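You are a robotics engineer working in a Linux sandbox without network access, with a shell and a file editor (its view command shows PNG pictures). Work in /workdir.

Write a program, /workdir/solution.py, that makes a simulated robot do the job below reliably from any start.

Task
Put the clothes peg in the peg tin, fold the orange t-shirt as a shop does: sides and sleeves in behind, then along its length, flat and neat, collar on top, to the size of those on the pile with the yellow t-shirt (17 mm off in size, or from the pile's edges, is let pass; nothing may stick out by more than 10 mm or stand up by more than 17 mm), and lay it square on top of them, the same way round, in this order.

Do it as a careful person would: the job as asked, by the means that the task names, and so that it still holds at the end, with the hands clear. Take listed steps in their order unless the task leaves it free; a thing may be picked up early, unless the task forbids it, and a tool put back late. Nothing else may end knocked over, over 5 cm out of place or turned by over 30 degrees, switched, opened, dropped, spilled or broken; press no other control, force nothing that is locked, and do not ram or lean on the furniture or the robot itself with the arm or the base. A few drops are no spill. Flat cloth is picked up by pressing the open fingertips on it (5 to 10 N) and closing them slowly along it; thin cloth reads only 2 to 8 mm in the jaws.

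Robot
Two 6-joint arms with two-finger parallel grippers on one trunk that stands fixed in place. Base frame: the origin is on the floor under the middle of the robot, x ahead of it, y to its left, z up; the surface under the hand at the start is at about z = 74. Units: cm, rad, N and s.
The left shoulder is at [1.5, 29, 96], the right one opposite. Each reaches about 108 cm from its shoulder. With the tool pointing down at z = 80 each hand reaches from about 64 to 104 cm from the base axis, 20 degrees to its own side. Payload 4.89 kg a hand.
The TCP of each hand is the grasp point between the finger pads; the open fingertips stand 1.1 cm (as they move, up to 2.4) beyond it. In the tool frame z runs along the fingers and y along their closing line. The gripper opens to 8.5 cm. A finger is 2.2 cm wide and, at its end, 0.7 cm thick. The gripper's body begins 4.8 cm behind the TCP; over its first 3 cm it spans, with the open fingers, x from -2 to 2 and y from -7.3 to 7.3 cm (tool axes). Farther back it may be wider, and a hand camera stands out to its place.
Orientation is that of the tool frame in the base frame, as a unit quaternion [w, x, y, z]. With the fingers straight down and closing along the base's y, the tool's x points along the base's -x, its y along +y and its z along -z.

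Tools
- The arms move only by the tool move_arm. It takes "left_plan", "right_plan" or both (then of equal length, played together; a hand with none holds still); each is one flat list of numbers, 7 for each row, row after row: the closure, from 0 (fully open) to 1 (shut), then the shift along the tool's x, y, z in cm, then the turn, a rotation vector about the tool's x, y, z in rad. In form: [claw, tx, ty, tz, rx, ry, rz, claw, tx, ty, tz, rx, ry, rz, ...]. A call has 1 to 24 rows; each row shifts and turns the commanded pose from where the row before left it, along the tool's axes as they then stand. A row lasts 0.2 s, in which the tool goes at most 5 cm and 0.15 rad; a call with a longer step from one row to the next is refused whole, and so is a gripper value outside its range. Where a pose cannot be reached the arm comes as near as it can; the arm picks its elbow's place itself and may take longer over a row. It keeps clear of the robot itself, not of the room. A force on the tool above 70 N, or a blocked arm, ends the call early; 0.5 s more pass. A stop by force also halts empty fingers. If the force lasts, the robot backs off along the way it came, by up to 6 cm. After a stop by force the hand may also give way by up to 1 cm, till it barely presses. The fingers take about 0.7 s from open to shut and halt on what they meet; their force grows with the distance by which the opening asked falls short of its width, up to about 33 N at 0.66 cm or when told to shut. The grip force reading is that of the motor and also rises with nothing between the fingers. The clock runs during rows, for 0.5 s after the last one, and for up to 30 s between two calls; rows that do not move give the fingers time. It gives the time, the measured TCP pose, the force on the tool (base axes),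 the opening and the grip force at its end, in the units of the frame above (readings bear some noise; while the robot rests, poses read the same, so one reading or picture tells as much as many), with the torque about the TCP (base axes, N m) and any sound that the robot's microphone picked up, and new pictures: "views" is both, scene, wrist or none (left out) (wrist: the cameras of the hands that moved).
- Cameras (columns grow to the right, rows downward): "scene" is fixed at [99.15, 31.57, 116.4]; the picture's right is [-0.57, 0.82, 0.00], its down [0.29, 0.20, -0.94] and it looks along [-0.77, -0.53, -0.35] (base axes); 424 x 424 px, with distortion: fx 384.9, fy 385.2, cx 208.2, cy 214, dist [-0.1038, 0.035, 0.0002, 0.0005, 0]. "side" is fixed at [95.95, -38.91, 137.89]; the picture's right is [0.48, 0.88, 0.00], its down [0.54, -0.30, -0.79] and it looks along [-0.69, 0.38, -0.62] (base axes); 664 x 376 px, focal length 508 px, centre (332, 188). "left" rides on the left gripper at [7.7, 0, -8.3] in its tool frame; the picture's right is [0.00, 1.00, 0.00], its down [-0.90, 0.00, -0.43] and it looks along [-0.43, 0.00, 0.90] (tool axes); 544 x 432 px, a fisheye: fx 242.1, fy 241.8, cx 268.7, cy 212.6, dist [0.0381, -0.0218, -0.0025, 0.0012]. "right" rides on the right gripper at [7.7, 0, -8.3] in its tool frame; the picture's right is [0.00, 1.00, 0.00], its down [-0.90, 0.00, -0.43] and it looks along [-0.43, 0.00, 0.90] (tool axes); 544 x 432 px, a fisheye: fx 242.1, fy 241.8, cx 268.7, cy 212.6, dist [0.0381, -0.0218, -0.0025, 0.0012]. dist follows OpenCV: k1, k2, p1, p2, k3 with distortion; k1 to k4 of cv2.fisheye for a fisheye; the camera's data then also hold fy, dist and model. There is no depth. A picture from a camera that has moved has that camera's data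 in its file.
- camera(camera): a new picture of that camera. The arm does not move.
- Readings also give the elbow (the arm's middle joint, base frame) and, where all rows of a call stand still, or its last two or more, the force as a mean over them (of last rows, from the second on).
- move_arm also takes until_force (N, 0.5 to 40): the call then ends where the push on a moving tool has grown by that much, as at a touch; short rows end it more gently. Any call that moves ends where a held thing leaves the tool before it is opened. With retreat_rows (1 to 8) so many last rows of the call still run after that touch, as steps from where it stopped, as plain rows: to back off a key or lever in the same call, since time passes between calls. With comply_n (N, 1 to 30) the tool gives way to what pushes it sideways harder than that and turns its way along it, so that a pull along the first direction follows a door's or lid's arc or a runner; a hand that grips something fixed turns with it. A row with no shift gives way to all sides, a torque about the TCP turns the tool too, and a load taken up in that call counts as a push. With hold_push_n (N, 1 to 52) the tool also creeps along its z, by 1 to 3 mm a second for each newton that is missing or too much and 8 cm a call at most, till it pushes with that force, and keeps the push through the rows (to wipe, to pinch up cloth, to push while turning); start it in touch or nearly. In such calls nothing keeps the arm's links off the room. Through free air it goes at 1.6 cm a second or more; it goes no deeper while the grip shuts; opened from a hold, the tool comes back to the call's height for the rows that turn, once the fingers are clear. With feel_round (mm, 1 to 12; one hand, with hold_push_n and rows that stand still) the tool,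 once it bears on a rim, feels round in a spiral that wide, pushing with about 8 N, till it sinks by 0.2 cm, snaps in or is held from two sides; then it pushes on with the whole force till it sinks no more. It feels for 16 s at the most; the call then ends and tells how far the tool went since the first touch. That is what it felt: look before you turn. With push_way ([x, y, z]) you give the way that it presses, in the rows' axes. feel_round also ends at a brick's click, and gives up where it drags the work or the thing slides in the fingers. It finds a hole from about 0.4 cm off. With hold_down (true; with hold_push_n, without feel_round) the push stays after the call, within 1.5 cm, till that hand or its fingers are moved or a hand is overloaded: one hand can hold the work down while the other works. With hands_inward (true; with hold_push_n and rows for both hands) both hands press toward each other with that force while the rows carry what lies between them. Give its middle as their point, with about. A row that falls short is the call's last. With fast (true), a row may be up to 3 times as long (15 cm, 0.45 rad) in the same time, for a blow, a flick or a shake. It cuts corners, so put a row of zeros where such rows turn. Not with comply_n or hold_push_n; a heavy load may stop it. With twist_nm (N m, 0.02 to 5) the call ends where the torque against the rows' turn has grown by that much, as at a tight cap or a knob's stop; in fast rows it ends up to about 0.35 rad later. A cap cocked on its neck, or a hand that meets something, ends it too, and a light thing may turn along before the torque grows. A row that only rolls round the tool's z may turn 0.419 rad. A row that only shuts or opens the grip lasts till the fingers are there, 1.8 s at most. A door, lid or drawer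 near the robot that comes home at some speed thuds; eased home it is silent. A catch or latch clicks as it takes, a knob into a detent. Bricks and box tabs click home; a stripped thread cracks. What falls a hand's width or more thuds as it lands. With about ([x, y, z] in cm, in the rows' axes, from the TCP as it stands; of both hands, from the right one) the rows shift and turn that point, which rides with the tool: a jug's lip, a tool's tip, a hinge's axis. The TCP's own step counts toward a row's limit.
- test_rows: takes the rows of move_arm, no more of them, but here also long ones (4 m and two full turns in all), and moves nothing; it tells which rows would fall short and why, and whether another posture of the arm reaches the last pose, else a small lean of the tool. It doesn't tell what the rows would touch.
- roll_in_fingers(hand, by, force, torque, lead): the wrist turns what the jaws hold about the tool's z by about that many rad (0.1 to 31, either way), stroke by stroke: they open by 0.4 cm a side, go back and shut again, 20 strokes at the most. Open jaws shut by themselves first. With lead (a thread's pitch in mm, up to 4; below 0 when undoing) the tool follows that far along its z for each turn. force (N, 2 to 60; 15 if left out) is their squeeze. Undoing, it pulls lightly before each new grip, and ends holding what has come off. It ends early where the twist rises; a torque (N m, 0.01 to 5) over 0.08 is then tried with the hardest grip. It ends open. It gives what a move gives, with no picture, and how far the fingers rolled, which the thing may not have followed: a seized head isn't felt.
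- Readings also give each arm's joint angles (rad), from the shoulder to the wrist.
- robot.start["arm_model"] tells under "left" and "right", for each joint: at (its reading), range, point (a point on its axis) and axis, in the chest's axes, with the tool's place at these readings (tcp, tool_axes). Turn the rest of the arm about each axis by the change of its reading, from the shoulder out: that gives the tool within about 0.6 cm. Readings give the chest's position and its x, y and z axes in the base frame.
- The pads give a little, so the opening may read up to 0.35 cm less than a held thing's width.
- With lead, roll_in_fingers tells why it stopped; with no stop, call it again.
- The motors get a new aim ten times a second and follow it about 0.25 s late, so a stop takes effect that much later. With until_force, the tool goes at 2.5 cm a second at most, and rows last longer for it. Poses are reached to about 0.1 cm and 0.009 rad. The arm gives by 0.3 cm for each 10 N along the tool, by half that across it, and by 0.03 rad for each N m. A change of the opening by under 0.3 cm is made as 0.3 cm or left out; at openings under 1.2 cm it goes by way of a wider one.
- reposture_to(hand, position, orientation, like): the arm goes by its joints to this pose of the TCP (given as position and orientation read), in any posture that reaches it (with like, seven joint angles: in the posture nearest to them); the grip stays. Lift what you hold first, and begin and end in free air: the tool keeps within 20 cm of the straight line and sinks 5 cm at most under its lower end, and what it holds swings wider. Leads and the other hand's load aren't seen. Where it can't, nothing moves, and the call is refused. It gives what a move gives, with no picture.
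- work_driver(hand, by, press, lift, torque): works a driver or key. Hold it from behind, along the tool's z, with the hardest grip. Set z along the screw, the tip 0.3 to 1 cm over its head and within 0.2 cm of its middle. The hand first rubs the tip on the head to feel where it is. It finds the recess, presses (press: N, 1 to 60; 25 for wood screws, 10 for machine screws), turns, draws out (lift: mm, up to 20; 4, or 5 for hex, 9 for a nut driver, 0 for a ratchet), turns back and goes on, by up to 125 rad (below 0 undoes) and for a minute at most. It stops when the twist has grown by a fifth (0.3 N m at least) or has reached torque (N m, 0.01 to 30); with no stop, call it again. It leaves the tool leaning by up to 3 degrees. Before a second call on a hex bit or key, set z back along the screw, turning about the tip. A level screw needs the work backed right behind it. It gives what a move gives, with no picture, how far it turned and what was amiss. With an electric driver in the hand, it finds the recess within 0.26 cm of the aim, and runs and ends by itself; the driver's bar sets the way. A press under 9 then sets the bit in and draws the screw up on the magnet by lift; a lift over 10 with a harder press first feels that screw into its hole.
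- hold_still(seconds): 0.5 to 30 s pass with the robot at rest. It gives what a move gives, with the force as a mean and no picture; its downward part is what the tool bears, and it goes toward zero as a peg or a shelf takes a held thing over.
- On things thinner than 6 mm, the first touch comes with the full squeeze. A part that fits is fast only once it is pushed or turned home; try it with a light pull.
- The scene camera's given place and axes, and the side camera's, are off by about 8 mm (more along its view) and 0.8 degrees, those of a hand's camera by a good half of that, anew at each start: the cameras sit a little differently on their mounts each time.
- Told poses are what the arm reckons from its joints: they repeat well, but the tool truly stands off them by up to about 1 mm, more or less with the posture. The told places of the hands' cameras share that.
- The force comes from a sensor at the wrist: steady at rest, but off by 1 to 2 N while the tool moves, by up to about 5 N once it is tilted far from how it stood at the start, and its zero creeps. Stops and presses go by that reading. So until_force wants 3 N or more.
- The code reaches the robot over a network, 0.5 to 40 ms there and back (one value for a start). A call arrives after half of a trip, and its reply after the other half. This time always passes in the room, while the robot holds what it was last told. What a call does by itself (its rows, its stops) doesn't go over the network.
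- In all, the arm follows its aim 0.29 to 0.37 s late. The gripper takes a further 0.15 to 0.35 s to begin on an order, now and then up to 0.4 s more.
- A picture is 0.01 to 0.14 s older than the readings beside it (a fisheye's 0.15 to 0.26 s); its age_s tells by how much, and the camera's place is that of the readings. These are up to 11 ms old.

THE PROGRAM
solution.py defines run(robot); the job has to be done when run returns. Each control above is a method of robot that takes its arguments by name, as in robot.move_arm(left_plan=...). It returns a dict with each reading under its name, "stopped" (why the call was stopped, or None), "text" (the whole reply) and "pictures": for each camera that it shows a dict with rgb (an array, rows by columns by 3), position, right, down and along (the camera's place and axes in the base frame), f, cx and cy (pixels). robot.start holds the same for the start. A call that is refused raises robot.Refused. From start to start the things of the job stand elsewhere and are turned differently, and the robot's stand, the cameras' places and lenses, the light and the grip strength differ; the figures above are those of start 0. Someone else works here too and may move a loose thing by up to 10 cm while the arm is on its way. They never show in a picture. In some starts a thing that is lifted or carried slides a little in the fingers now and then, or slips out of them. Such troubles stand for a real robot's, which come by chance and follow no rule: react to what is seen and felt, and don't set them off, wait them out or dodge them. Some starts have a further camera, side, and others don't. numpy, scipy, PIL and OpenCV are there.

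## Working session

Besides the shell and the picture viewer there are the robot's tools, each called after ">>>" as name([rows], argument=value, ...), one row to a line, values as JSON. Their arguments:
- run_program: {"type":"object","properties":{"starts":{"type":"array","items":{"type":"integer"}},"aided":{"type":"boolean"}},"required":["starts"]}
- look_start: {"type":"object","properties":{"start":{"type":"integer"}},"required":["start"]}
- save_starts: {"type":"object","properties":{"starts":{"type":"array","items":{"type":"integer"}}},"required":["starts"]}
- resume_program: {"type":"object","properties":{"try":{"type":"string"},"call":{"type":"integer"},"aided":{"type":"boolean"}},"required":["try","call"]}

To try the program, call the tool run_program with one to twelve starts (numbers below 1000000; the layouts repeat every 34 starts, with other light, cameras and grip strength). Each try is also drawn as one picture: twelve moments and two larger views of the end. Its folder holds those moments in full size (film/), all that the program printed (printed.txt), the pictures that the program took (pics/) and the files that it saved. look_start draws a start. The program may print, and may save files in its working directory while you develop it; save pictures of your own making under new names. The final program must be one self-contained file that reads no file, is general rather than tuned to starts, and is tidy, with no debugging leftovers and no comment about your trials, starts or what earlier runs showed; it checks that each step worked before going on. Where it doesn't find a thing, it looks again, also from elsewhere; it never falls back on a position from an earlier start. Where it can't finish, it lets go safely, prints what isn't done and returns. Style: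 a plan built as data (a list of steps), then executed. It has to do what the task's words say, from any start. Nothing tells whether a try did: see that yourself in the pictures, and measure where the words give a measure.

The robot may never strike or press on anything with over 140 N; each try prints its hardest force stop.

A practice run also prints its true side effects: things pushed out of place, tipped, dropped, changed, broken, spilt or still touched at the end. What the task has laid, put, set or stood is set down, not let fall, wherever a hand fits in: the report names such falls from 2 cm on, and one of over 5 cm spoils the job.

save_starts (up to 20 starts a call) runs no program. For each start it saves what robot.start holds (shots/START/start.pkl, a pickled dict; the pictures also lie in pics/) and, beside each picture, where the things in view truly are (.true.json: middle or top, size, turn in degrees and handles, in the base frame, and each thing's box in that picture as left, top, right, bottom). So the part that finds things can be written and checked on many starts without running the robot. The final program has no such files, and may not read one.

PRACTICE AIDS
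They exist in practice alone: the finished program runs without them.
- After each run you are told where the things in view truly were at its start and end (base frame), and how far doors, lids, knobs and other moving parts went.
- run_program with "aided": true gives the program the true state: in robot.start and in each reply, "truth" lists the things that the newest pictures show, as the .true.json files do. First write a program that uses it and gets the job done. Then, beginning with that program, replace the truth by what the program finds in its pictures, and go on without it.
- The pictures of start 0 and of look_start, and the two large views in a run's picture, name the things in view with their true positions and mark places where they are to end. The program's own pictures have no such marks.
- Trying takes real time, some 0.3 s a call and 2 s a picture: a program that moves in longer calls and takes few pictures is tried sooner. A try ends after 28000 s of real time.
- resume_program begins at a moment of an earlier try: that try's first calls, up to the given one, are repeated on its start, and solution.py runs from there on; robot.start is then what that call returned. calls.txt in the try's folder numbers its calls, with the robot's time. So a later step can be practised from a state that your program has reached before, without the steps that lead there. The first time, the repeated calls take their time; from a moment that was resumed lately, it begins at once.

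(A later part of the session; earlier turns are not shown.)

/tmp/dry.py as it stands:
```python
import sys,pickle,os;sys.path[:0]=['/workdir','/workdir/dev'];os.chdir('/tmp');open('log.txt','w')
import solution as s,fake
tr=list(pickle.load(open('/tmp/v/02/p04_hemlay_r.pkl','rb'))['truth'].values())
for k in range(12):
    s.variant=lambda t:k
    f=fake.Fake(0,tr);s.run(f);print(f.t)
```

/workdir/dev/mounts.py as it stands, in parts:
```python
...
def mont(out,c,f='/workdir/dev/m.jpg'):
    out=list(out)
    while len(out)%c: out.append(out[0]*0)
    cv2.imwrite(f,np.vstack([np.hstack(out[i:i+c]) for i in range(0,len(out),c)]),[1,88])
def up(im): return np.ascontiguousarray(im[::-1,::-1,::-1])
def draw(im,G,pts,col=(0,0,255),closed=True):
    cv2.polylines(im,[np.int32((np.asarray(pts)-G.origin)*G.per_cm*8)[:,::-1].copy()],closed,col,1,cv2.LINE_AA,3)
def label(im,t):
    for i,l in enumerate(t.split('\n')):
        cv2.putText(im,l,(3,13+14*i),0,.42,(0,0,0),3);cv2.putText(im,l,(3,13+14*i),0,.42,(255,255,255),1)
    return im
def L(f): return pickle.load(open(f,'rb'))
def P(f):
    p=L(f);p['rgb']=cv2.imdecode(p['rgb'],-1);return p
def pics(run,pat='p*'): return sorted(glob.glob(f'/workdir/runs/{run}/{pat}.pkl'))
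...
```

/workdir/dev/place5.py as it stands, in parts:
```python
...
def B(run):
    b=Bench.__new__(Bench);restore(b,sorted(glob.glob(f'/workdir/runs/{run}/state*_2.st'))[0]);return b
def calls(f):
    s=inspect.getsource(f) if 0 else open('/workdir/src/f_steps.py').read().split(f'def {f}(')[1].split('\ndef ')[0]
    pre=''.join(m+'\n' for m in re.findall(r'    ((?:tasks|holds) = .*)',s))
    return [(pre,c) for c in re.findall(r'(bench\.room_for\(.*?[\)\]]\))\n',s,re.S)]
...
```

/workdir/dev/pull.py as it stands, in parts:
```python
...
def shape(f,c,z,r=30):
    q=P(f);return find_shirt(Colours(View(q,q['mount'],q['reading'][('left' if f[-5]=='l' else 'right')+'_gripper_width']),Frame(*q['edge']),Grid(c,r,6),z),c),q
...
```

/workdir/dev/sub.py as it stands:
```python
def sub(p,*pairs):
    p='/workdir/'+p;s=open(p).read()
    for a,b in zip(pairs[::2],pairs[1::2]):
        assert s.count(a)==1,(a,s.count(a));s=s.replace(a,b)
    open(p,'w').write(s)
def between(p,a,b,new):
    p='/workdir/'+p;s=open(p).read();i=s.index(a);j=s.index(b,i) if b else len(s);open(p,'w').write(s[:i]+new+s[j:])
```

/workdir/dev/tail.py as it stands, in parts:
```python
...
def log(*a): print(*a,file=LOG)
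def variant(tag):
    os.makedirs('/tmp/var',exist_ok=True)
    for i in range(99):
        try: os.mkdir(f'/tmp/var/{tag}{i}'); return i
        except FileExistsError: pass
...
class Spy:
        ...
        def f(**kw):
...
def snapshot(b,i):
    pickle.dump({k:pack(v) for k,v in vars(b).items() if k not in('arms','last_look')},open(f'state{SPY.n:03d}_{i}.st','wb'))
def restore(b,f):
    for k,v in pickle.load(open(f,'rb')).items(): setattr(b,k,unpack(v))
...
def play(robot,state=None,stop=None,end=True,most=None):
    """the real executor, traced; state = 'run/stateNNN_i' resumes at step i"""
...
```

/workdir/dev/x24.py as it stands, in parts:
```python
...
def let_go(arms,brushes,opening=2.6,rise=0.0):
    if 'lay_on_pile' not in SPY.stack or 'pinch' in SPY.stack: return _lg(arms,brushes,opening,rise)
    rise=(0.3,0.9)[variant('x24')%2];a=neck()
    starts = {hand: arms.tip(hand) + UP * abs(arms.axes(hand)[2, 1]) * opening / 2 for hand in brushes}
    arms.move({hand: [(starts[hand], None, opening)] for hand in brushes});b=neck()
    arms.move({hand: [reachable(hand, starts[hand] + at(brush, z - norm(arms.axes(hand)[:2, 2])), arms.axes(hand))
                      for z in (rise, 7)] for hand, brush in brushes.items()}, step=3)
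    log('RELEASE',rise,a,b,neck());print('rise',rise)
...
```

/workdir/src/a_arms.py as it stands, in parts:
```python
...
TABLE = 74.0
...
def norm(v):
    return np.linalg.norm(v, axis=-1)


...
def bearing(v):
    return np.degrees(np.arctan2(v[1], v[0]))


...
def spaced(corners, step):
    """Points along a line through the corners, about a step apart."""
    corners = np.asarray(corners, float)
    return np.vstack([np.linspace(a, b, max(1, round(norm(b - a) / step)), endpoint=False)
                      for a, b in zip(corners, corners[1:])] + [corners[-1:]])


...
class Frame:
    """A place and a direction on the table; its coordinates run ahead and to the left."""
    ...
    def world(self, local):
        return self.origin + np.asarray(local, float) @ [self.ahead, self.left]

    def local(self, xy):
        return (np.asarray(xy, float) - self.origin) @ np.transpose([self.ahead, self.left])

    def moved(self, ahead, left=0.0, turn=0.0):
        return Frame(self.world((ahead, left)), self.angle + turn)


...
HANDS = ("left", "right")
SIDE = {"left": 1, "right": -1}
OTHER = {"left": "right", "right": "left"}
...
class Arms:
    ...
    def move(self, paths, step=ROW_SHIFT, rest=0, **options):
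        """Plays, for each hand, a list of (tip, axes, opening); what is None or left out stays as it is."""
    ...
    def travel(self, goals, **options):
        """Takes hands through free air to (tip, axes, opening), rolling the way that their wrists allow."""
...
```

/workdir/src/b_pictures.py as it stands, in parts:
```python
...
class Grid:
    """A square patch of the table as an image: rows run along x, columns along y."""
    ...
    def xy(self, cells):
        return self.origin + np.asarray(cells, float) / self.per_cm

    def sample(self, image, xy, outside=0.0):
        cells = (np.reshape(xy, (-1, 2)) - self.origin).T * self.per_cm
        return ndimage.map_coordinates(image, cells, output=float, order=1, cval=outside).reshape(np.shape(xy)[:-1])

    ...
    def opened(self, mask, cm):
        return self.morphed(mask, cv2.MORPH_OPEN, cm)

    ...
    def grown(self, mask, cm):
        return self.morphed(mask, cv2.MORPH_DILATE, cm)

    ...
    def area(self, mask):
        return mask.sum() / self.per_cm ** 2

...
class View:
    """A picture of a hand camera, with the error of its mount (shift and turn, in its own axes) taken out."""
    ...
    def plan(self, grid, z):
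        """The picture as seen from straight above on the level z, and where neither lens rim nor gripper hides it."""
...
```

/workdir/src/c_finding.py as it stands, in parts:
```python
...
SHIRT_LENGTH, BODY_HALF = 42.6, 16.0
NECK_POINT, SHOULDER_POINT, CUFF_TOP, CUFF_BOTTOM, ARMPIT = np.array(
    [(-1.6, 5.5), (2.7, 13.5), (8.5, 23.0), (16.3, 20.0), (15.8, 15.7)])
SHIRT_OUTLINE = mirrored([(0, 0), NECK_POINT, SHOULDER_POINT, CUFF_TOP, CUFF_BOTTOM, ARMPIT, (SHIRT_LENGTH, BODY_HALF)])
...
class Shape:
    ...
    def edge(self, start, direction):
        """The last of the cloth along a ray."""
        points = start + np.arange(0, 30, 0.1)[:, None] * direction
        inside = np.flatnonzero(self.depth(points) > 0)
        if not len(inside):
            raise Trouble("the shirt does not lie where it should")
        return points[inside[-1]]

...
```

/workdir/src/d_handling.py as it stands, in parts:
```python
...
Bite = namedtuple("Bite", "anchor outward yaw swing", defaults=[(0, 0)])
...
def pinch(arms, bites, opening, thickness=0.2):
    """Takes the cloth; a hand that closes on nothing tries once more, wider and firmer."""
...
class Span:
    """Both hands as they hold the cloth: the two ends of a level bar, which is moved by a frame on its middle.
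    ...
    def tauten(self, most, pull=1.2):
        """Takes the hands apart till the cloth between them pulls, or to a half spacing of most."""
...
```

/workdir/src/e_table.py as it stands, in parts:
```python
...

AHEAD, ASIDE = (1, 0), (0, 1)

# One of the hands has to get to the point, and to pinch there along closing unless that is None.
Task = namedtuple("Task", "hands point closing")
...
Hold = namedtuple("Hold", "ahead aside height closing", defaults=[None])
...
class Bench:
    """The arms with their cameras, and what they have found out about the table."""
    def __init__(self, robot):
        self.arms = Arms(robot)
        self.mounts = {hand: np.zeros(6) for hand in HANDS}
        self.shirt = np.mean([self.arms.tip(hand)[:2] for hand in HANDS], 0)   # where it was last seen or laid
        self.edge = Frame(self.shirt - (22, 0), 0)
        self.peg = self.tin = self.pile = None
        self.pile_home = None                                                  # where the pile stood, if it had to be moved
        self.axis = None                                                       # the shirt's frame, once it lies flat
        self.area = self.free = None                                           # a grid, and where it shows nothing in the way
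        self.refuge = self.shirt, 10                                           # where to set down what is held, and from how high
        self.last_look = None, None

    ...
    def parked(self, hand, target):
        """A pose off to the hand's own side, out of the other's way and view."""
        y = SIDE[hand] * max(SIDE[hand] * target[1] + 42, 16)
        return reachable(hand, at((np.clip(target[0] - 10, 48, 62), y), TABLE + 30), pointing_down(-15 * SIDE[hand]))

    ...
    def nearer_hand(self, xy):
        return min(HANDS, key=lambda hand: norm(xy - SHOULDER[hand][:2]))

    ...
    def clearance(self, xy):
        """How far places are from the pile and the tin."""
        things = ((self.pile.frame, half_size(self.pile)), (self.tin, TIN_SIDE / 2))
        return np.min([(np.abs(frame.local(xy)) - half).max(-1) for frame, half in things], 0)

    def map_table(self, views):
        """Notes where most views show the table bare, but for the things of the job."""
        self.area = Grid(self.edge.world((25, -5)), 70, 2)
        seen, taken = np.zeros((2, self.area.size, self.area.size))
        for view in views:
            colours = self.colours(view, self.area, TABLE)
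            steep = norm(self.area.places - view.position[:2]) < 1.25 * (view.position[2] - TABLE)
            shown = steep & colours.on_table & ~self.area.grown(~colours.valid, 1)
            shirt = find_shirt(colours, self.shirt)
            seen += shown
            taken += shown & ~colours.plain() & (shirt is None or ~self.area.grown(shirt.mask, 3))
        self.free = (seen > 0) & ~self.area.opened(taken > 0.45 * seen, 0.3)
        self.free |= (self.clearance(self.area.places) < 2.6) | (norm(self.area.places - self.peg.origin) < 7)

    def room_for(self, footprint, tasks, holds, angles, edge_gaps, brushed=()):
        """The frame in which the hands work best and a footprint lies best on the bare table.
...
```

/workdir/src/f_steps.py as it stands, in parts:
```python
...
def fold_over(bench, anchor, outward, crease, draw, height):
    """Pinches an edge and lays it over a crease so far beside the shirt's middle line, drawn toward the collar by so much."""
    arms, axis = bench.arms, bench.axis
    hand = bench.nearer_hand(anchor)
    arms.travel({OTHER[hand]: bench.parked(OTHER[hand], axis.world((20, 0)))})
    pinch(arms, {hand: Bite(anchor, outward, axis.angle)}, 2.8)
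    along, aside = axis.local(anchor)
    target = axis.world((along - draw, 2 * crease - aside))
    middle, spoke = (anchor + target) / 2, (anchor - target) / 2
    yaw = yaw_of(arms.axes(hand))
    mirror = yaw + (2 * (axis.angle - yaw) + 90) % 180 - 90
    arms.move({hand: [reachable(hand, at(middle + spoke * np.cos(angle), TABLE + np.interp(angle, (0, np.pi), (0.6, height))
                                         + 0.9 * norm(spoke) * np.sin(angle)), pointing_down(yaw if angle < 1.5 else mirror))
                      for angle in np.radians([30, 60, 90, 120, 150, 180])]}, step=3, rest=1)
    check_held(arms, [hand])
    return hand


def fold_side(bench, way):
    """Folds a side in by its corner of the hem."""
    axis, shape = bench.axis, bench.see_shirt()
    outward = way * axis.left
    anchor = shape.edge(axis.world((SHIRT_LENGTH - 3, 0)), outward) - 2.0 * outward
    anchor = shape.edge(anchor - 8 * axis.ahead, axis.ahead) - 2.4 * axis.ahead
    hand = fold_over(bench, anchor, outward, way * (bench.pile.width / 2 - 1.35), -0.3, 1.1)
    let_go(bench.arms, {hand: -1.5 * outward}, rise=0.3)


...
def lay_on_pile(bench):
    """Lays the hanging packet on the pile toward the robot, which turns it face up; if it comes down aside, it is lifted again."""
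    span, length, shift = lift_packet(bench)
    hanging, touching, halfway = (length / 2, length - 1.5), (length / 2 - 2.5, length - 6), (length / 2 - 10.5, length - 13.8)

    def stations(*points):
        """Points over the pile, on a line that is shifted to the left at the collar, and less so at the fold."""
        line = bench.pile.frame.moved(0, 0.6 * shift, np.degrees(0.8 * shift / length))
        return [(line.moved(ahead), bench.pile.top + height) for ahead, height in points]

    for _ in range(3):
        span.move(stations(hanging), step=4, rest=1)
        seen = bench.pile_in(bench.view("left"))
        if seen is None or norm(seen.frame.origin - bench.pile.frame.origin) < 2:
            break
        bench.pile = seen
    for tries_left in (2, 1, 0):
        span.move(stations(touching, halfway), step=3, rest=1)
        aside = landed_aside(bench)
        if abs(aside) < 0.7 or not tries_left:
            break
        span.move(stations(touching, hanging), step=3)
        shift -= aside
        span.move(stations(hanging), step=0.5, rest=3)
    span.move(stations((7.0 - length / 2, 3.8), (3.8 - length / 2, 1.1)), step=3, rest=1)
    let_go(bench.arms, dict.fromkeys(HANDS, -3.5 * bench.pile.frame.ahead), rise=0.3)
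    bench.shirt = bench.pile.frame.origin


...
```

```bash
cd /workdir && cp -r src dev/src_old8 && python - <<'E'
exec(open('/workdir/dev/sub.py').read())
sub('/workdir/src/e_table.py','''        self.free = (seen > 0) & ~self.area.opened(taken > 0.45 * seen, 0.3)
        self.free |= (self.clearance(self.area.places) < 2.6) | (norm(self.area.places - self.peg.origin) < 7)
''','''        known = (self.clearance(self.area.places) < 2.6) | (norm(self.area.places - self.peg.origin) < 7)
        clutter = self.area.opened(taken > 0.45 * seen, 0.3)
        apart = self.clearance(self.area.places) > 10
        self.free = ((seen > 0) & ~clutter | known) & ~self.area.grown(clutter & apart & ~known, CLUTTER_MARGIN)
''')
sub('/workdir/src/e_table.py','AHEAD, ASIDE = (1, 0), (0, 1)\n','AHEAD, ASIDE = (1, 0), (0, 1)\nCLUTTER_MARGIN = 2.0   # other things get a wider berth than the pile and the tin, as they may be tall or easily upset\n')
E
cat > dev/place6.py <<'E'
exec(open('/workdir/dev/place5.py').read().split('out=[]')[0])
runs={}
for r in sorted(glob.glob('/workdir/runs/05[0-5]_*')):
    if glob.glob(r+'/state*_2.st'): runs[int(r.split('start')[1])%34]=r.split('/')[-1]
out=[];half=int(sys.argv[1])
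def boxd(P,c,h): return norm(np.maximum(np.abs(P-c)-h,0)).min()
for Lx in sorted(runs)[half::2]:
    run=runs[Lx];bench=b=B(run);s1=Bench.__new__(Bench);restore(s1,glob.glob(f'/workdir/runs/{run}/state*_1.st')[0])
    views=[View(P(f),b.mounts[f[-5]=='l' and 'left' or 'right']) for f in pics(run)[2:8]];T=L(pics(run)[8])['truth']
    g=Grid(b.edge.world((25,-10)),50,3);im=np.zeros((g.size,g.size,3),np.float32);n=0
    for v in views:
        a,ok=v.plan(g,74);w=(ok/(1+(norm(g.places-v.position[:2])/20)**4))[...,None];im+=a*w;n=n+w
    im=im/(n+1e-9);txt=[];Fs=[]
    for CLUTTER_MARGIN in (0.1,float(sys.argv[2])):
        s1.map_table(views);b.free=s1.free
        for k,(pre,c) in enumerate(calls('stretch_out')+calls('lay_by_hem')):
            exec(pre)
            try: F=eval(c)
            except Trouble: txt.append('X');continue
            Fs.append(F)
            if k<2: txt.append(f'{F.origin.round()}{F.angle:.0f}');continue
            O=F.world(spaced(SHIRT_OUTLINE,1));tv=np.array(T['miniature television']['centre'][:2]);fp=tv+(15.7,2)
            txt.append(f'{F.origin.round()}{F.angle:.0f} tv{boxd(O,tv,(.7,3.4)):.1f} fp{boxd(O,fp,(1.5,4.2)):.1f} pile{b.clearance(O).min():.1f} e{b.edge.local(O)[:,0].min():.0f} |')
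    im[b.area.sample(b.free,g.places)<.5]*=(.6,.6,1);im=np.uint8(im)
    draw(im,g,Fs[2].world(SHIRT_OUTLINE),(0,0,255));draw(im,g,Fs[-1].world(SHIRT_OUTLINE),(255,0,0))
    print('%2d'%Lx,*txt,flush=True);out.append(label(up(im),str(Lx)))
mont(out,6,f'/workdir/dev/m{half}.jpg')
E
(timeout 500 python dev/place6.py 0 2 > /tmp/p0.txt 2>&1 & timeout 500 python dev/place6.py 1 2 > /tmp/p1.txt 2>&1; wait); sort -n /tmp/p0.txt /tmp/p1.txt | sed 's/\. / /g; s/\.\]/]/g; s/  */ /g'
```

```text
 0 [ 54 -16]-90 [ 37 -39]10 [ 49 -40]25 tv4.6 fp13.5 pile2.7 e7 | [ 54 -16]-90 [ 37 -39]10 [ 49 -40]25 tv4.6 fp13.5 pile2.7 e7 |
 1 [ 45 -10]-80 [ 24 -20]-5 [ 44 -29]25 tv2.0 fp11.5 pile4.3 e12 | [ 45 -10]-80 [ 24 -20]-5 [ 44 -29]25 tv2.0 fp11.5 pile4.3 e12 |
 2 [ 54 -13]-90 [ 35 -33]5 [ 44 -45]25 tv5.7 fp11.4 pile2.9 e2 | [ 54 -13]-90 [ 35 -33]5 [ 44 -45]25 tv5.7 fp11.4 pile2.9 e2 |
 3 [ 43 -15]-80 [ 20 -29]10 [ 42 -35]15 tv2.4 fp8.1 pile1.6 e11 | [ 43 -15]-80 [ 20 -29]10 [ 42 -35]15 tv2.4 fp8.1 pile1.6 e11 |
 4 [70 -9]-90 [ 52 -31]10 [ 61 -45]45 tv3.1 fp16.4 pile2.5 e-2 | [70 -9]-90 [ 52 -31]10 [ 61 -45]45 tv3.1 fp16.4 pile2.5 e-2 |
 5 [51 -9]-90 [ 31 -29]5 [ 44 -34]20 tv5.1 fp12.0 pile1.4 e8 | [51 -9]-90 [ 31 -29]5 [ 44 -34]20 tv5.1 fp12.0 pile1.4 e8 |
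 6 [56 -4]-90 [ 36 -23]5 [ 45 -34]25 tv5.4 fp11.9 pile2.6 e3 | [56 -4]-90 [ 36 -23]5 [ 45 -34]25 tv5.4 fp11.9 pile2.6 e3 |
 7 [ 50 -16]-90 [ 31 -37]5 [ 44 -41]20 tv7.8 fp15.4 pile1.5 e8 | [ 50 -16]-90 [ 31 -37]5 [ 44 -41]20 tv7.8 fp15.4 pile1.5 e8 |
 8 [71 -1]-91 [ 50 -16]-6 [ 60 -33]39 tv4.0 fp15.9 pile2.2 e-0 | [71 -1]-91 [ 50 -16]-6 [ 60 -33]39 tv4.0 fp15.9 pile2.2 e-0 |
 9 [ 49 -15]-90 [ 32 -38]10 [ 42 -39]15 tv6.2 fp9.7 pile1.7 e6 | [ 49 -15]-90 [ 32 -38]10 [ 42 -39]15 tv6.2 fp9.7 pile1.7 e6 |
10 [ 73 -15]-80 [ 57 -36]10 [ 65 -50]45 tv4.4 fp17.5 pile2.7 e-3 | [ 73 -15]-80 [ 57 -36]10 [ 65 -50]45 tv4.4 fp17.5 pile2.7 e-3 |
11 [ 50 -24]-90 [ 29 -38]-5 [ 48 -46]30 tv1.6 fp11.8 pile3.1 e11 | [ 50 -24]-90 [ 29 -38]-5 [ 48 -46]30 tv1.6 fp11.8 pile3.1 e11 |
12 [44 -6]-80 [ 25 -20]-5 [ 46 -30]25 tv0.2 fp9.4 pile3.1 e14 | [44 -6]-80 [ 25 -20]-5 [ 46 -30]25 tv0.2 fp9.4 pile3.1 e14 |
13 [ 51 -10]-91 [ 31 -22]-6 [ 43 -31]19 tv8.0 fp15.1 pile2.8 e8 | [ 51 -10]-91 [ 31 -22]-6 [ 43 -31]19 tv8.0 fp15.1 pile2.8 e8 |
14 [ 61 -12]-90 [ 40 -33]5 [ 49 -38]25 tv6.7 fp13.2 pile2.6 e2 | [ 61 -12]-90 [ 40 -33]5 [ 49 -38]25 tv6.7 fp13.2 pile2.6 e2 |
15 [71 7]-91 [ 48 -10]-1 [ 57 -32]34 tv1.7 fp7.5 pile10.2 e-1 | [71 7]-91 [ 48 -10]-1 [ 57 -32]34 tv1.7 fp7.5 pile10.2 e-1 |
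16 [ 65 -15]-90 [ 47 -37]10 [ 53 -47]30 tv5.9 fp12.9 pile3.1 e1 | [ 65 -15]-90 [ 47 -37]10 [ 53 -47]30 tv5.9 fp12.9 pile3.1 e1 |
17 [ 54 -15]-90 [ 37 -38]10 [ 44 -40]20 tv8.2 fp13.1 pile3.1 e3 | [ 54 -15]-90 [ 37 -38]10 [ 44 -40]20 tv8.2 fp13.1 pile3.1 e3 |
18 [ 51 -10]-90 [ 32 -33]10 [ 43 -33]20 tv6.9 fp13.9 pile3.2 e7 | [ 51 -10]-90 [ 32 -33]10 [ 43 -33]20 tv6.9 fp13.9 pile3.2 e7 |
19 [ 61 -19]-90 [ 40 -33]-5 [ 50 -47]25 tv4.9 fp9.4 pile1.8 e3 | [ 61 -19]-90 [ 40 -33]-5 [ 50 -47]25 tv4.9 fp9.4 pile1.8 e3 |
20 [ 77 -19]-70 [ 58 -42]10 [ 65 -50]45 tv10.1 fp22.7 pile1.4 e-7 | [ 77 -19]-70 [ 58 -42]10 [ 65 -50]45 tv10.1 fp22.7 pile1.4 e-7 |
21 [ 46 -23]-90 [ 26 -38]-5 [ 38 -44]10 tv6.0 fp6.8 pile2.6 e7 | [ 46 -23]-90 [ 26 -38]-5 [ 38 -44]10 tv6.0 fp6.8 pile2.6 e7 |
22 [ 46 -18]-91 [ 26 -32]-6 [ 46 -38]24 tv1.6 fp10.3 pile3.2 e14 | [ 46 -18]-91 [ 26 -32]-6 [ 46 -38]24 tv1.6 fp10.3 pile3.2 e14 |
23 [ 45 -17]-81 [ 25 -31]-6 [ 42 -37]24 tv1.3 fp10.2 pile0.8 e10 | [ 45 -17]-81 [ 25 -31]-6 [ 42 -37]24 tv1.3 fp10.2 pile0.8 e10 |
24 [46 -8]-90 [ 27 -29]10 [ 43 -30]15 tv5.6 fp12.4 pile1.7 e12 | [46 -8]-90 [ 27 -29]10 [ 43 -30]15 tv5.6 fp12.4 pile1.7 e12 |
25 [69 21]-90 [49 3]0 [53 -2]0 tv5.0 fp7.6 pile8.3 e-2 | [69 21]-90 [49 3]0 [53 -2]0 tv5.0 fp7.6 pile8.3 e-2 |
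26 [66 0]-90 [ 45 -19]5 [ 53 -32]30 tv4.3 fp9.1 pile3.4 e1 | [66 0]-90 [ 45 -19]5 [ 53 -32]30 tv4.3 fp9.1 pile3.4 e1 |
27 [ 46 -13]-90 [ 27 -35]10 [ 49 -39]30 tv4.4 fp8.0 pile1.8 e17 | [ 46 -13]-90 [ 27 -35]10 [ 49 -39]30 tv4.4 fp8.0 pile1.8 e17 |
28 [ 59 -16]-90 [ 39 -29]-5 [ 51 -42]25 tv6.1 fp13.9 pile2.5 e4 | [ 59 -16]-90 [ 39 -29]-5 [ 51 -42]25 tv6.1 fp13.9 pile2.5 e4 |
29 [ 59 -19]-90 [ 40 -41]5 [ 48 -50]25 tv6.8 fp11.8 pile2.5 e1 | [ 59 -19]-90 [ 40 -41]5 [ 48 -50]25 tv6.8 fp11.8 pile2.5 e1 |
30 [46 -4]-90 [ 26 -26]10 [ 38 -26]10 tv4.5 fp4.2 pile5.1 e7 | [46 -4]-90 [ 26 -26]10 [ 38 -26]10 tv4.5 fp4.2 pile5.1 e7 |
31 [83 -1]-70 [ 63 -23]0 [ 70 -42]50 tv8.7 fp22.4 pile6.0 e-10 | [83 -1]-70 [ 63 -23]0 [ 70 -42]50 tv8.7 fp22.4 pile6.0 e-10 |
32 [76 1]-90 [ 57 -22]10 [ 66 -40]45 tv3.3 fp16.4 pile7.2 e-2 | [76 1]-90 [ 57 -22]10 [ 66 -40]45 tv3.3 fp16.4 pile7.2 e-2 |
33 [46 -4]-89 [ 27 -28]11 [ 45 -29]26 tv1.5 fp10.3 pile2.8 e13 | [46 -4]-89 [ 27 -28]11 [ 45 -29]26 tv1.5 fp10.3 pile2.8 e13 |
Traceback (most recent call last):
  File "<stdin>", line 2, in <module>
  File "<string>", line 2, in sub
FileNotFoundError: [Errno 2] No such file or directory: '/workdir//workdir/src/e_table.py'
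```

```bash
cd /workdir && python - <<'E'
exec(open('/workdir/dev/sub.py').read())
sub('src/e_table.py','''        self.free = (seen > 0) & ~self.area.opened(taken > 0.45 * seen, 0.3)
        self.free |= (self.clearance(self.area.places) < 2.6) | (norm(self.area.places - self.peg.origin) < 7)
''','''        known = (self.clearance(self.area.places) < 2.6) | (norm(self.area.places - self.peg.origin) < 7)
        clutter = self.area.opened(taken > 0.45 * seen, 0.3)
        apart = self.clearance(self.area.places) > 10
        self.free = ((seen > 0) & ~clutter | known) & ~self.area.grown(clutter & apart & ~known, CLUTTER_MARGIN)
''')
sub('src/e_table.py','AHEAD, ASIDE = (1, 0), (0, 1)\n','AHEAD, ASIDE = (1, 0), (0, 1)\nCLUTTER_MARGIN = 2.0   # other things get a wider berth than the pile and the tin, as they may be tall or easily upset\n')
E
sed -i 's/for CLUTTER_MARGIN in (0.1,float(sys.argv\[2\])):/for CLUTTER_MARGIN in (0.01,float(sys.argv[2])):/' dev/place6.py
(timeout 500 python dev/place6.py 0 2 > /tmp/p0.txt 2>&1 & timeout 500 python dev/place6.py 1 2 > /tmp/p1.txt 2>&1; wait); sort -n /tmp/p0.txt /tmp/p1.txt | sed 's/\. / /g; s/\.\]/]/g; s/  */ /g' | cut -d'|' -f2 | nl -v0; grep -n "SHIRT_OUTLINE\|NECK_POINT\b.*=" src/c_finding.py | head -4; python -c "
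import cv2,numpy as np
cv2.imwrite('dev/m.jpg',cv2.resize(np.vstack([cv2.imread('dev/m0.jpg'),cv2.imread('dev/m1.jpg')]),None,fx=.9,fy=.9))"
```

```text
     0	 [ 54 -16]-90 [ 35 -36]5 [ 45 -38]20 tv8.3 fp14.1 pile2.2 e4 
     1	 [ 45 -10]-80 [ 24 -20]-5 [ 46 -29]30 tv3.0 fp10.1 pile2.9 e14 
     2	 [ 54 -13]-90 [ 35 -33]5 [ 43 -42]20 tv8.0 fp11.3 pile2.1 e2 
     3	 [ 43 -15]-80 [ 20 -29]10 [ 39 -33]10 tv5.5 fp7.7 pile1.2 e8 
     4	 [70 -9]-90 [ 52 -31]10 [ 57 -40]30 tv7.6 fp15.2 pile2.4 e-0 
     5	 [51 -9]-90 [ 31 -29]5 [ 42 -31]15 tv8.1 fp12.6 pile1.5 e6 
     6	 [56 -4]-90 [ 36 -23]5 [ 44 -31]20 tv7.7 fp11.9 pile2.1 e3 
     7	 [ 50 -16]-90 [ 31 -37]5 [ 44 -41]20 tv7.8 fp15.4 pile1.5 e8 
     8	 [71 -1]-91 [ 50 -16]-6 [ 58 -30]34 tv6.7 fp16.8 pile1.5 e-0 
     9	 [ 49 -15]-90 [ 31 -35]5 [ 41 -36]10 tv8.9 fp9.6 pile1.9 e5 
    10	 [ 73 -15]-80 [ 57 -36]10 [ 65 -49]45 tv4.8 fp17.7 pile1.7 e-3 
    11	 [ 50 -24]-90 [ 29 -38]-5 [ 49 -45]30 tv2.1 fp11.3 pile2.6 e12 
    12	 [44 -6]-80 [ 25 -20]-5 [ 49 -28]25 tv2.9 fp7.9 pile2.6 e17 
    13	 [ 51 -10]-91 [ 31 -22]-6 [ 43 -31]19 tv8.0 fp15.1 pile2.8 e8 
    14	 [ 61 -12]-90 [ 39 -29]0 [ 48 -35]20 tv9.0 fp13.2 pile2.9 e2 
    15	 [71 7]-91 [48 -9]-1 [ 56 -28]29 tv3.3 fp8.0 pile9.0 e-0 
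    16	 [ 65 -15]-90 [ 47 -37]10 [ 52 -44]25 tv7.9 fp12.8 pile2.4 e0 
    17	 [ 54 -15]-90 [ 37 -37]10 [ 44 -40]20 tv8.2 fp13.1 pile3.1 e3 
    18	 [ 51 -10]-90 [ 32 -32]10 [ 42 -29]15 tv10.1 fp15.1 pile2.6 e6 
    19	 [ 61 -19]-90 [ 40 -33]-5 [ 49 -47]25 tv5.9 fp9.8 pile2.0 e2 
    20	 [ 77 -18]-70 [ 58 -42]10 [ 65 -50]45 tv10.1 fp22.7 pile1.4 e-7 
    21	 [ 46 -23]-90 [ 24 -40]0 [ 36 -40]5 tv9.3 fp7.7 pile2.1 e6 
    22	 [ 46 -18]-91 [ 24 -33]-1 [ 46 -37]24 tv2.6 fp10.8 pile2.2 e14 
    23	 [ 45 -17]-81 [ 23 -31]-6 [ 33 -30]9 tv11.0 fp10.3 pile1.9 e2 
    24	 [46 -8]-90 [ 27 -29]10 [ 43 -30]15 tv5.6 fp12.4 pile1.7 e12 
    25	 [69 21]-90 [49 3]0 [53 -2]0 tv5.0 fp7.6 pile8.3 e-2 
    26	 [66 0]-90 [ 43 -16]0 [ 52 -30]25 tv4.4 fp8.0 pile3.9 e0 
    27	 [ 46 -13]-90 [ 27 -35]10 [ 49 -39]30 tv4.4 fp8.0 pile1.8 e17 
    28	 [ 59 -16]-90 [ 39 -29]-5 [ 50 -39]20 tv8.3 fp14.1 pile2.9 e4 
    29	 [ 59 -19]-90 [ 40 -41]5 [ 47 -50]25 tv7.8 fp12.2 pile2.2 e0 
    30	 [46 -4]-90 [ 25 -25]10 [ 36 -25]10 tv5.8 fp5.5 pile4.2 e5 
    31	 [83 -1]-70 [ 63 -23]0 [ 70 -42]50 tv8.7 fp22.4 pile6.0 e-10 
    32	 [76 1]-90 [ 57 -22]10 [ 65 -38]45 tv5.1 fp17.8 pile5.3 e-3 
    33	 [46 -4]-89 [ 27 -27]11 [ 46 -28]26 tv2.5 fp10.0 pile2.5 e14 
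7:NECK_POINT, SHOULDER_POINT, CUFF_TOP, CUFF_BOTTOM, ARMPIT = np.array(
9:SHIRT_OUTLINE = mirrored([(0, 0), NECK_POINT, SHOULDER_POINT, CUFF_TOP, CUFF_BOTTOM, ARMPIT, (SHIRT_LENGTH, BODY_HALF)])
```

View /workdir/dev/m.jpg

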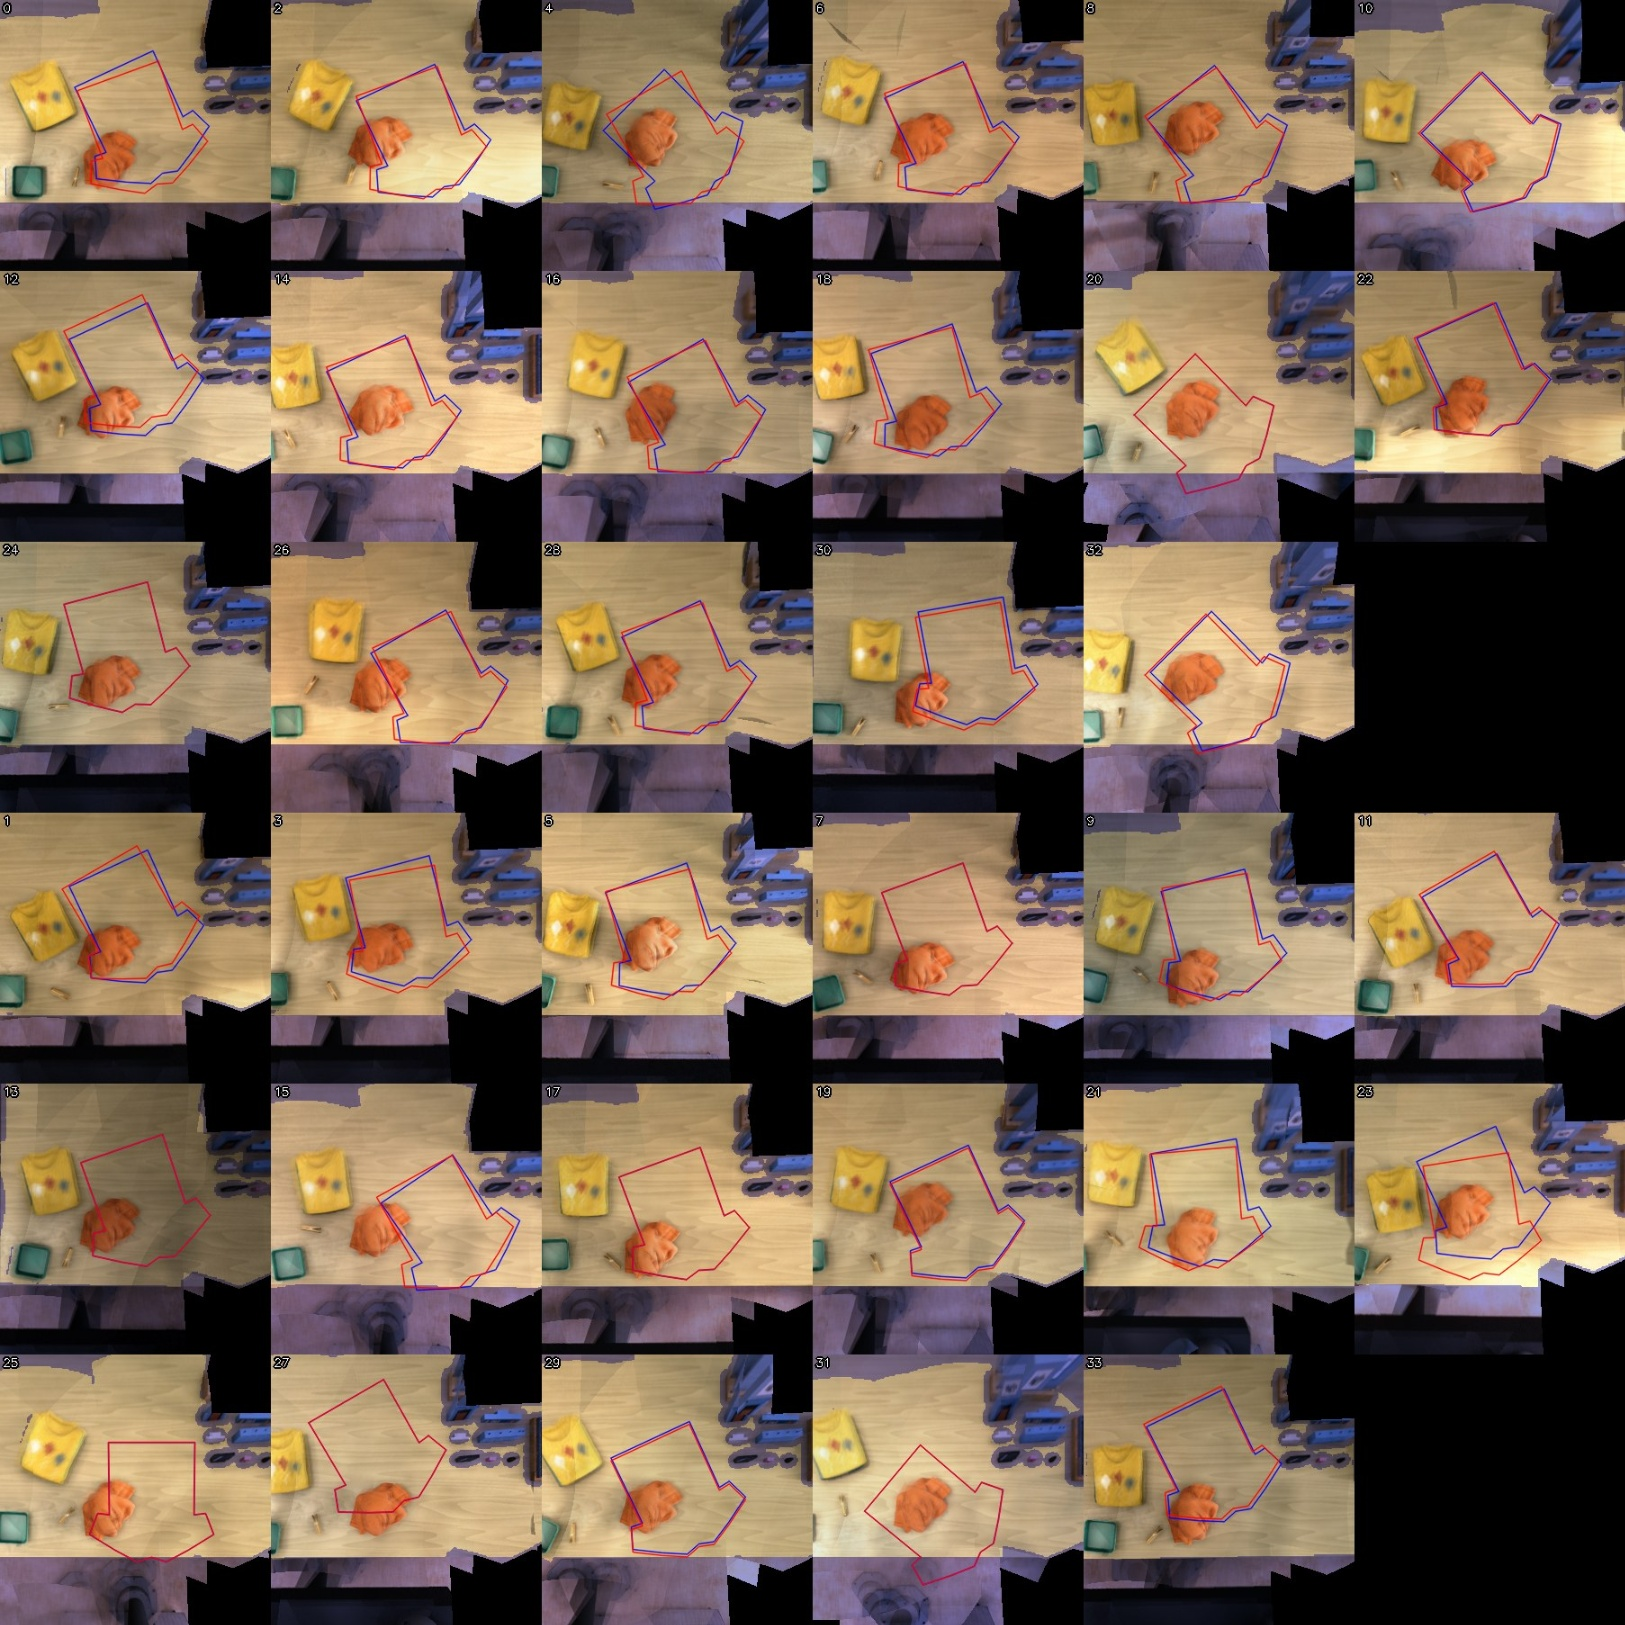

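```bash
cd /workdir && for r in runs/055_*; do echo -n "$(( $(stat -c %Y $r/film.png) - 1798464240 )) "; done; echo; python - <<'E'
exec(open('/workdir/dev/sub.py').read())
sub('src/e_table.py','''        clutter = self.area.opened(taken > 0.45 * seen, 0.3)
        apart = self.clearance(self.area.places) > 10
        self.free = ((seen > 0) & ~clutter | known) & ~self.area.grown(clutter & apart & ~known, CLUTTER_MARGIN)
''','''        taken = self.area.opened(taken > 0.45 * seen, 0.3) & ~known
        self.clutter = self.area.grown(taken & (self.clearance(self.area.places) > 10), CLUTTER_MARGIN)
        self.free = ((seen > 0) & ~taken | known) & ~self.clutter

    def finger_fits(self, xy):
        return self.clearance(xy) > 1.4 and not self.area.sample(self.clutter, xy[None])[0]
''','CLUTTER_MARGIN = 2.0 ','CLUTTER_MARGIN = 1.5 ',
'''        self.area = self.free = None                                           # a grid, and where it shows nothing in the way
''','''        self.area = self.free = self.clutter = None                            # a grid, its bare parts and those near other things
''')
sub('src/f_steps.py','''    hand = bench.nearer_hand(anchor)
    arms.travel({OTHER[hand]: bench.parked(OTHER[hand], axis.world((20, 0)))})
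''','''    anchor = anchor - outward * next((cm for cm in (0, 0.5, 1, 1.5) if bench.finger_fits(anchor + (3.5 - cm) * outward)), 2)
    hand = bench.nearer_hand(anchor)
    arms.travel({OTHER[hand]: bench.parked(OTHER[hand], axis.world((20, 0)))})
''','bench.pile.width / 2 - 1.35), -0.3','bench.pile.width / 2 - 1.6), -0.3',
'-3.5 * bench.pile.frame.ahead), rise=0.3)','-3.5 * bench.pile.frame.ahead), rise=0.9)')
E
grep -n -A8 "def sample\|def grown" src/b_pictures.py; sed -n 1,12p src/c_finding.py; cat dev/x21.py dev/mk.sh; cat dev/dry.py | head -40
```

```text
-1798464240 -1798464240 -1798464240 -1798464240 -1798464240 -1798464240 -1798464240 -1798464240 -1798464240 -1798464240 -1798464240 -1798464240 
17:    def sample(self, image, xy, outside=0.0):
18-        cells = (np.reshape(xy, (-1, 2)) - self.origin).T * self.per_cm
19-        return ndimage.map_coordinates(image, cells, output=float, order=1, cval=outside).reshape(np.shape(xy)[:-1])
20-
21-    def morphed(self, mask, operation, cm):
22-        side = 2 * int(round(cm * self.per_cm)) + 1
23-        return cv2.morphologyEx(mask.astype(np.uint8), operation, cv2.getStructuringElement(cv2.MORPH_ELLIPSE, (side, side))) > 0
24-
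25-    def opened(self, mask, cm):
--
31:    def grown(self, mask, cm):
32-        return self.morphed(mask, cv2.MORPH_DILATE, cm)
33-
34-    def usual(self, image, cm):
35-        """The median of what lies within so many cm."""
36-        coarse = ndimage.median_filter(image[::self.per_cm, ::self.per_cm], 2 * int(cm) + 1)
37-        return cv2.resize(coarse, image.shape)
38-
39-    def depth(self, mask):


# ---------------------------------------------------------------- finding things

# The flat shirt: ahead from the middle of its neck toward the hem, and to the left.
SHIRT_LENGTH, BODY_HALF = 42.6, 16.0
NECK_POINT, SHOULDER_POINT, CUFF_TOP, CUFF_BOTTOM, ARMPIT = np.array(
    [(-1.6, 5.5), (2.7, 13.5), (8.5, 23.0), (16.3, 20.0), (15.8, 15.7)])
SHIRT_OUTLINE = mirrored([(0, 0), NECK_POINT, SHOULDER_POINT, CUFF_TOP, CUFF_BOTTOM, ARMPIT, (SHIRT_LENGTH, BODY_HALF)])
# A folded shirt: ahead from its middle toward the collar, and to the left, in halves of its length and width.
FOLDED_OUTLINE = mirrored([(0.88, 0), (0.91, 0.35), (1.0, 0.57), (0.87, 0.68), (0.8, 1.0), (-0.9, 0.95), (-0.98, 0.85), (-1.0, 0)])

@guarded
def run(robot):
    PLAN0[2]=PLAN0[2]._replace(remedies=[])
    play(robot,most=1)
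cd /workdir; cat src/*.py dev/tail.py "$@" > solution.py; python3 -m py_compile solution.py
import os,sys
exec(open('/workdir/dev/mounts.py').read())
os.makedirs('/tmp/dry',exist_ok=True);os.chdir('/tmp/dry');os.system('rm -f log.txt *.pkl')
exec(open('/workdir/dev/tail.py').read())
from fake import Fake
pics,mounts=L('/tmp/cal238.pkl')
class F(Fake):
    k=0
    def camera(s,camera):
        own=[p for h,p in pics if h==camera];s.k+=1
        return dict(text='',stopped=None,pictures={camera:own[s.k%len(own)]},truth=None)
def shp(P,axis):
    g=Grid(axis.world((20,0)),40,5);m=np.zeros((g.size,)*2,np.uint8)
    cv2.fillPoly(m,[np.int32((axis.world(P)-g.origin)*5)[:,::-1].copy()],1);c=Colours.__new__(Colours);c.grid=g;c.edge=Frame((10,0),0);c.white_or_blue=lambda:m>1;return Shape(c,m>0)
def attempt(f,*a):
    t=time.time()
    try: r=f(*a);print(f.__name__,'ok',r,SPY.last['clock'],round(time.time()-t,1))
    except Exception: print(f.__name__,traceback.format_exc()[-700:])
b=Bench(trace(F(0)))
attempt(survey,b);snapshot(b,1);restore(b,f'state{SPY.n:03d}_1.st')
ax=Frame((42,-15),3)
srch=b.search
b.search=lambda finder,near,what,*a:(b.look('left',near),dict(peg=b.peg).get(what[-3:],False))[1]
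find_peg=lambda *p:b.peg
tin_in=lambda b,v:b.tin
attempt(put_peg_in_tin,b)
Bench.see_shirt=lambda s,z=0:(s.look('right',s.shirt,50),S)[1]
S=shp(SHIRT_OUTLINE,ax)
fs=find_shirt;find_shirt=lambda c,n:S
attempt(stretch_out,b,loose_end(S),60);attempt(stretch_out,b,Bite(S.centre,heading(-90),0),-60)
attempt(lay_by_hem,b,shp(SHIRT_OUTLINE,Frame((70,-15),180)),Frame((45,-15),180))
attempt(spread_shirt,b)
b.axis=ax
for w in(1,-1): attempt(fold_side,b,w)
for w in(1,-1): attempt(fold_sleeve,b,w,1,1.2)
S=shp(mirrored([(0,0),(-1.6,5.5),(0,8.7),(42.6,7.7)]),ax)
attempt(folded_in,b,1,range(5,40,2),2)
attempt(fold_length,b)
S=shp(mirrored([(0,0),(-1.6,5.5),(0,8.7),(20.6,8.7)]),ax)
attempt(has_pile_size,b)
```

```bash
cd /workdir && cat > dev/x25.py <<'E'
def lay_by_hem(bench, shape, hem):
    global VAR
    if VAR is None: VAR='ABC'[variant('x25')%3];print('variant',VAR);log('VARIANT',VAR)
    inset,deep,most,relax={'A':(1.4,2.2,14.7,0),'B':(1.4,3.4,17,0.6),'C':(0.4,2.2,17,0.6)}[VAR]
    arms = bench.arms
    tasks = [Task(HANDS, (40, 15 * way), ASIDE) for way in (1, -1)]
    holds = [Hold(-2, 14.5, 45.5), Hold(40, 14.5, 1), Hold(41.5, 6, 1, AHEAD), Hold(0.5, 6, 2), Hold(18.5, 6.5, 1, AHEAD)]
    lay = bench.room_for([NECK_POINT, SHOULDER_POINT, (11, 22), (18, 24), (20, BODY_HALF), (43.3, BODY_HALF)], tasks,
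                         holds, (0, -10, -5, *range(5, 71, 5)), (2, 20), [(-4, 18), (11, 19)])
    upright = np.sign(hem.left[1])
    bites = {}
    for hand in HANDS:
        way = upright * SIDE[hand]
        side = hem.local(shape.edge(hem.world((-4, 0)), way * hem.left))[1] - way * inset
        anchor = shape.edge(hem.world((-8, side-way*(1.4-inset))), hem.ahead) - deep * hem.ahead+way*(1.4-inset)*hem.left
        bites[hand] = Bite(anchor, hem.ahead, bearing(upright * hem.ahead) - lay.angle - 1)
    pinch(arms, bites, deep+1.0+(deep>3)*0.2)
    span = Span(arms)
    hang = lay.moved(-2);d=deep-2.2
    span.move([(Frame(span.frame.origin - 4 * hem.ahead, span.frame.angle), TABLE + 8), (hang.moved(14), TABLE + 31),
               (hang.moved(4), TABLE + 45.5), (hang, TABLE + 45.5)])
    span.tauten(most)
    span.half -= relax
    span.move([(hang, TABLE + 39-d), (lay.moved(34-d), TABLE + 6), (lay.moved(40.3-d), TABLE + 0.7)], rest=1)
    let_go(arms, dict.fromkeys(HANDS, (3+d) * lay.ahead))
    bench.shirt = lay.world((21, 0))
VAR=None
@guarded
def run(robot):
    PLAN0[2]=PLAN0[2]._replace(remedies=[])
    play(robot,stop=5,most=1)
E
sed -i "s/if k not in('arms','last_look')/if k not in('arms','last_look')/" dev/tail.py; python dev/dry.py 2>&1 | cut -c1-200 | tail -30; sh dev/mk.sh dev/x25.py
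```

```text
fold_length ok None 258.3 1.3
has_pile_size ok True 263.1 0.0
lay_on_pile ok None 286.2 1.9
on_pile_within ok False 291.8 0.0
draw_pile_near ok None 291.8 0.0
   (0, -4) (0, 16)   (0, -4) (0, 16)   (0, -4) (0, 16)   (0, -4) (0, 16)   (12, -3) (49, 18)   (3, -5) (31, 16)   (0, -4) (23, 15)   (0, -4) (13, 16)   (0, -4) (0, 16)   (0, -4) (0, 16)   (0, -4) (0, 
put_pile_back ok None 318.7 0.0
P(F([76.5, 3.8],26.0),[21.8, 17.7, 77.9])
draw_pile_near ok None 318.7 0.0
   (0, 0) (0, 24)   (0, 0) (0, 24)   (0, 0) (0, 24)   (0, 0) (0, 24)   (24, 0) (43, 27)   (15, -1) (30, 25)   (6, -1) (25, 24)   (0, 0) (23, 23)   (0, 0) (13, 24)   (0, 0) (0, 24)   (0, 0) (0, 24)   (
put_pile_back ok None 350.1 0.0
P(F([76.5, 3.8],26.0),[21.8, 17.7, 77.9])
draw_pile_near ok None 361.0 0.0
   (0, 0) (0, 16)   (0, 0) (0, 16)   (0, 0) (0, 16)   (0, 0) (0, 16)   (9, -2) (55, 16)   (3, -1) (32, 18)   (0, 0) (23, 15)   (0, 0) (13, 16)   (0, 0) (0, 16)   (0, 0) (0, 16)   (0, 0) (0, 16)lay_on_
put_pile_back ok None 403.4 0.1
P(F([76.5, 3.8],26.0),[21.8, 17.7, 77.9])
draw_pile_near ok None 413.5 0.0
   (0, 4) (0, 24)   (0, 4) (0, 24)   (0, 4) (0, 24)   (0, 4) (0, 24)   (0, 4) (0, 24)   (19, 6) (53, 37)   (12, 3) (33, 27)   (9, 4) (27, 23)   (3, 3) (25, 24)   (0, 4) (23, 23)   (0, 4) (13, 24)   (0
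put_pile_back ok None 458.9 0.1
P(F([76.8, 3.8],26.4),[21.8, 17.7, 77.9])
draw_pile_near ok None 469.8 0.0
   (0, -24) (0, -12)   (0, -24) (0, -12)   (0, -24) (0, -12)   (0, -24) (0, -12)   (0, -24) (0, -12)   (0, -24) (7, -12)   (30, -29) (56, -10)   (0, -24) (23, -13)   (0, -24) (13, -12)   (0, -24) (0, 
put_pile_back ok None 516.2 0.1
P(F([76.3, 3.7],25.5),[21.8, 17.7, 77.9])
draw_pile_near ok None 530.2 0.0
   (0, -12) (0, 4)   (0, -12) (0, 4)   (0, -12) (0, 4)   (0, -12) (0, 4)   (0, -12) (0, 4)   (22, -14) (57, 2)   (0, -12) (20, 4)   (0, -12) (13, 4)   (0, -12) (0, 4)   (0, -12) (0, 4)   (0, -12) (0, 
put_pile_back ok None 575.2 0.1
P(F([76.5, 3.6],25.3),[21.8, 17.7, 77.9])
set_down ok None 585.8 0.0
set_down ok None 597.2 0.0
```

```bash
cd /workdir && python dev/dry.py 2>&1 | cut -c1-150 | head -22
```

```text
survey ok None 18.2 16.6
put_peg_in_tin Traceback (most recent call last):
  File "/workdir/dev/dry.py", line 17, in attempt
    try: r=f(*a);print(f.__name__,'ok',r,SPY.last['clock'],round(time.time()-t,1))
           ~^^^^
  File "<string>", line 51, in g
  File "/workdir/src/f_steps.py", line 85, in put_peg_in_tin
    hand = take_peg(bench)
  File "<string>", line 51, in g
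  File "/workdir/src/f_steps.py", line 75, in take_peg
    raise Trouble("the peg is not in the jaws")
Trouble: the peg is not in the jaws

stretch_out ok None 70.9 1.5
stretch_out ok None 114.2 1.3
lay_by_hem ok None 142.6 3.2
spread_shirt ok None 175.3 5.8
fold_side ok None 188.8 0.1
fold_side ok None 204.7 0.1
fold_sleeve ok None 222.3 0.1
fold_sleeve ok None 239.7 0.1
folded_in ok True 242.4 0.0
```

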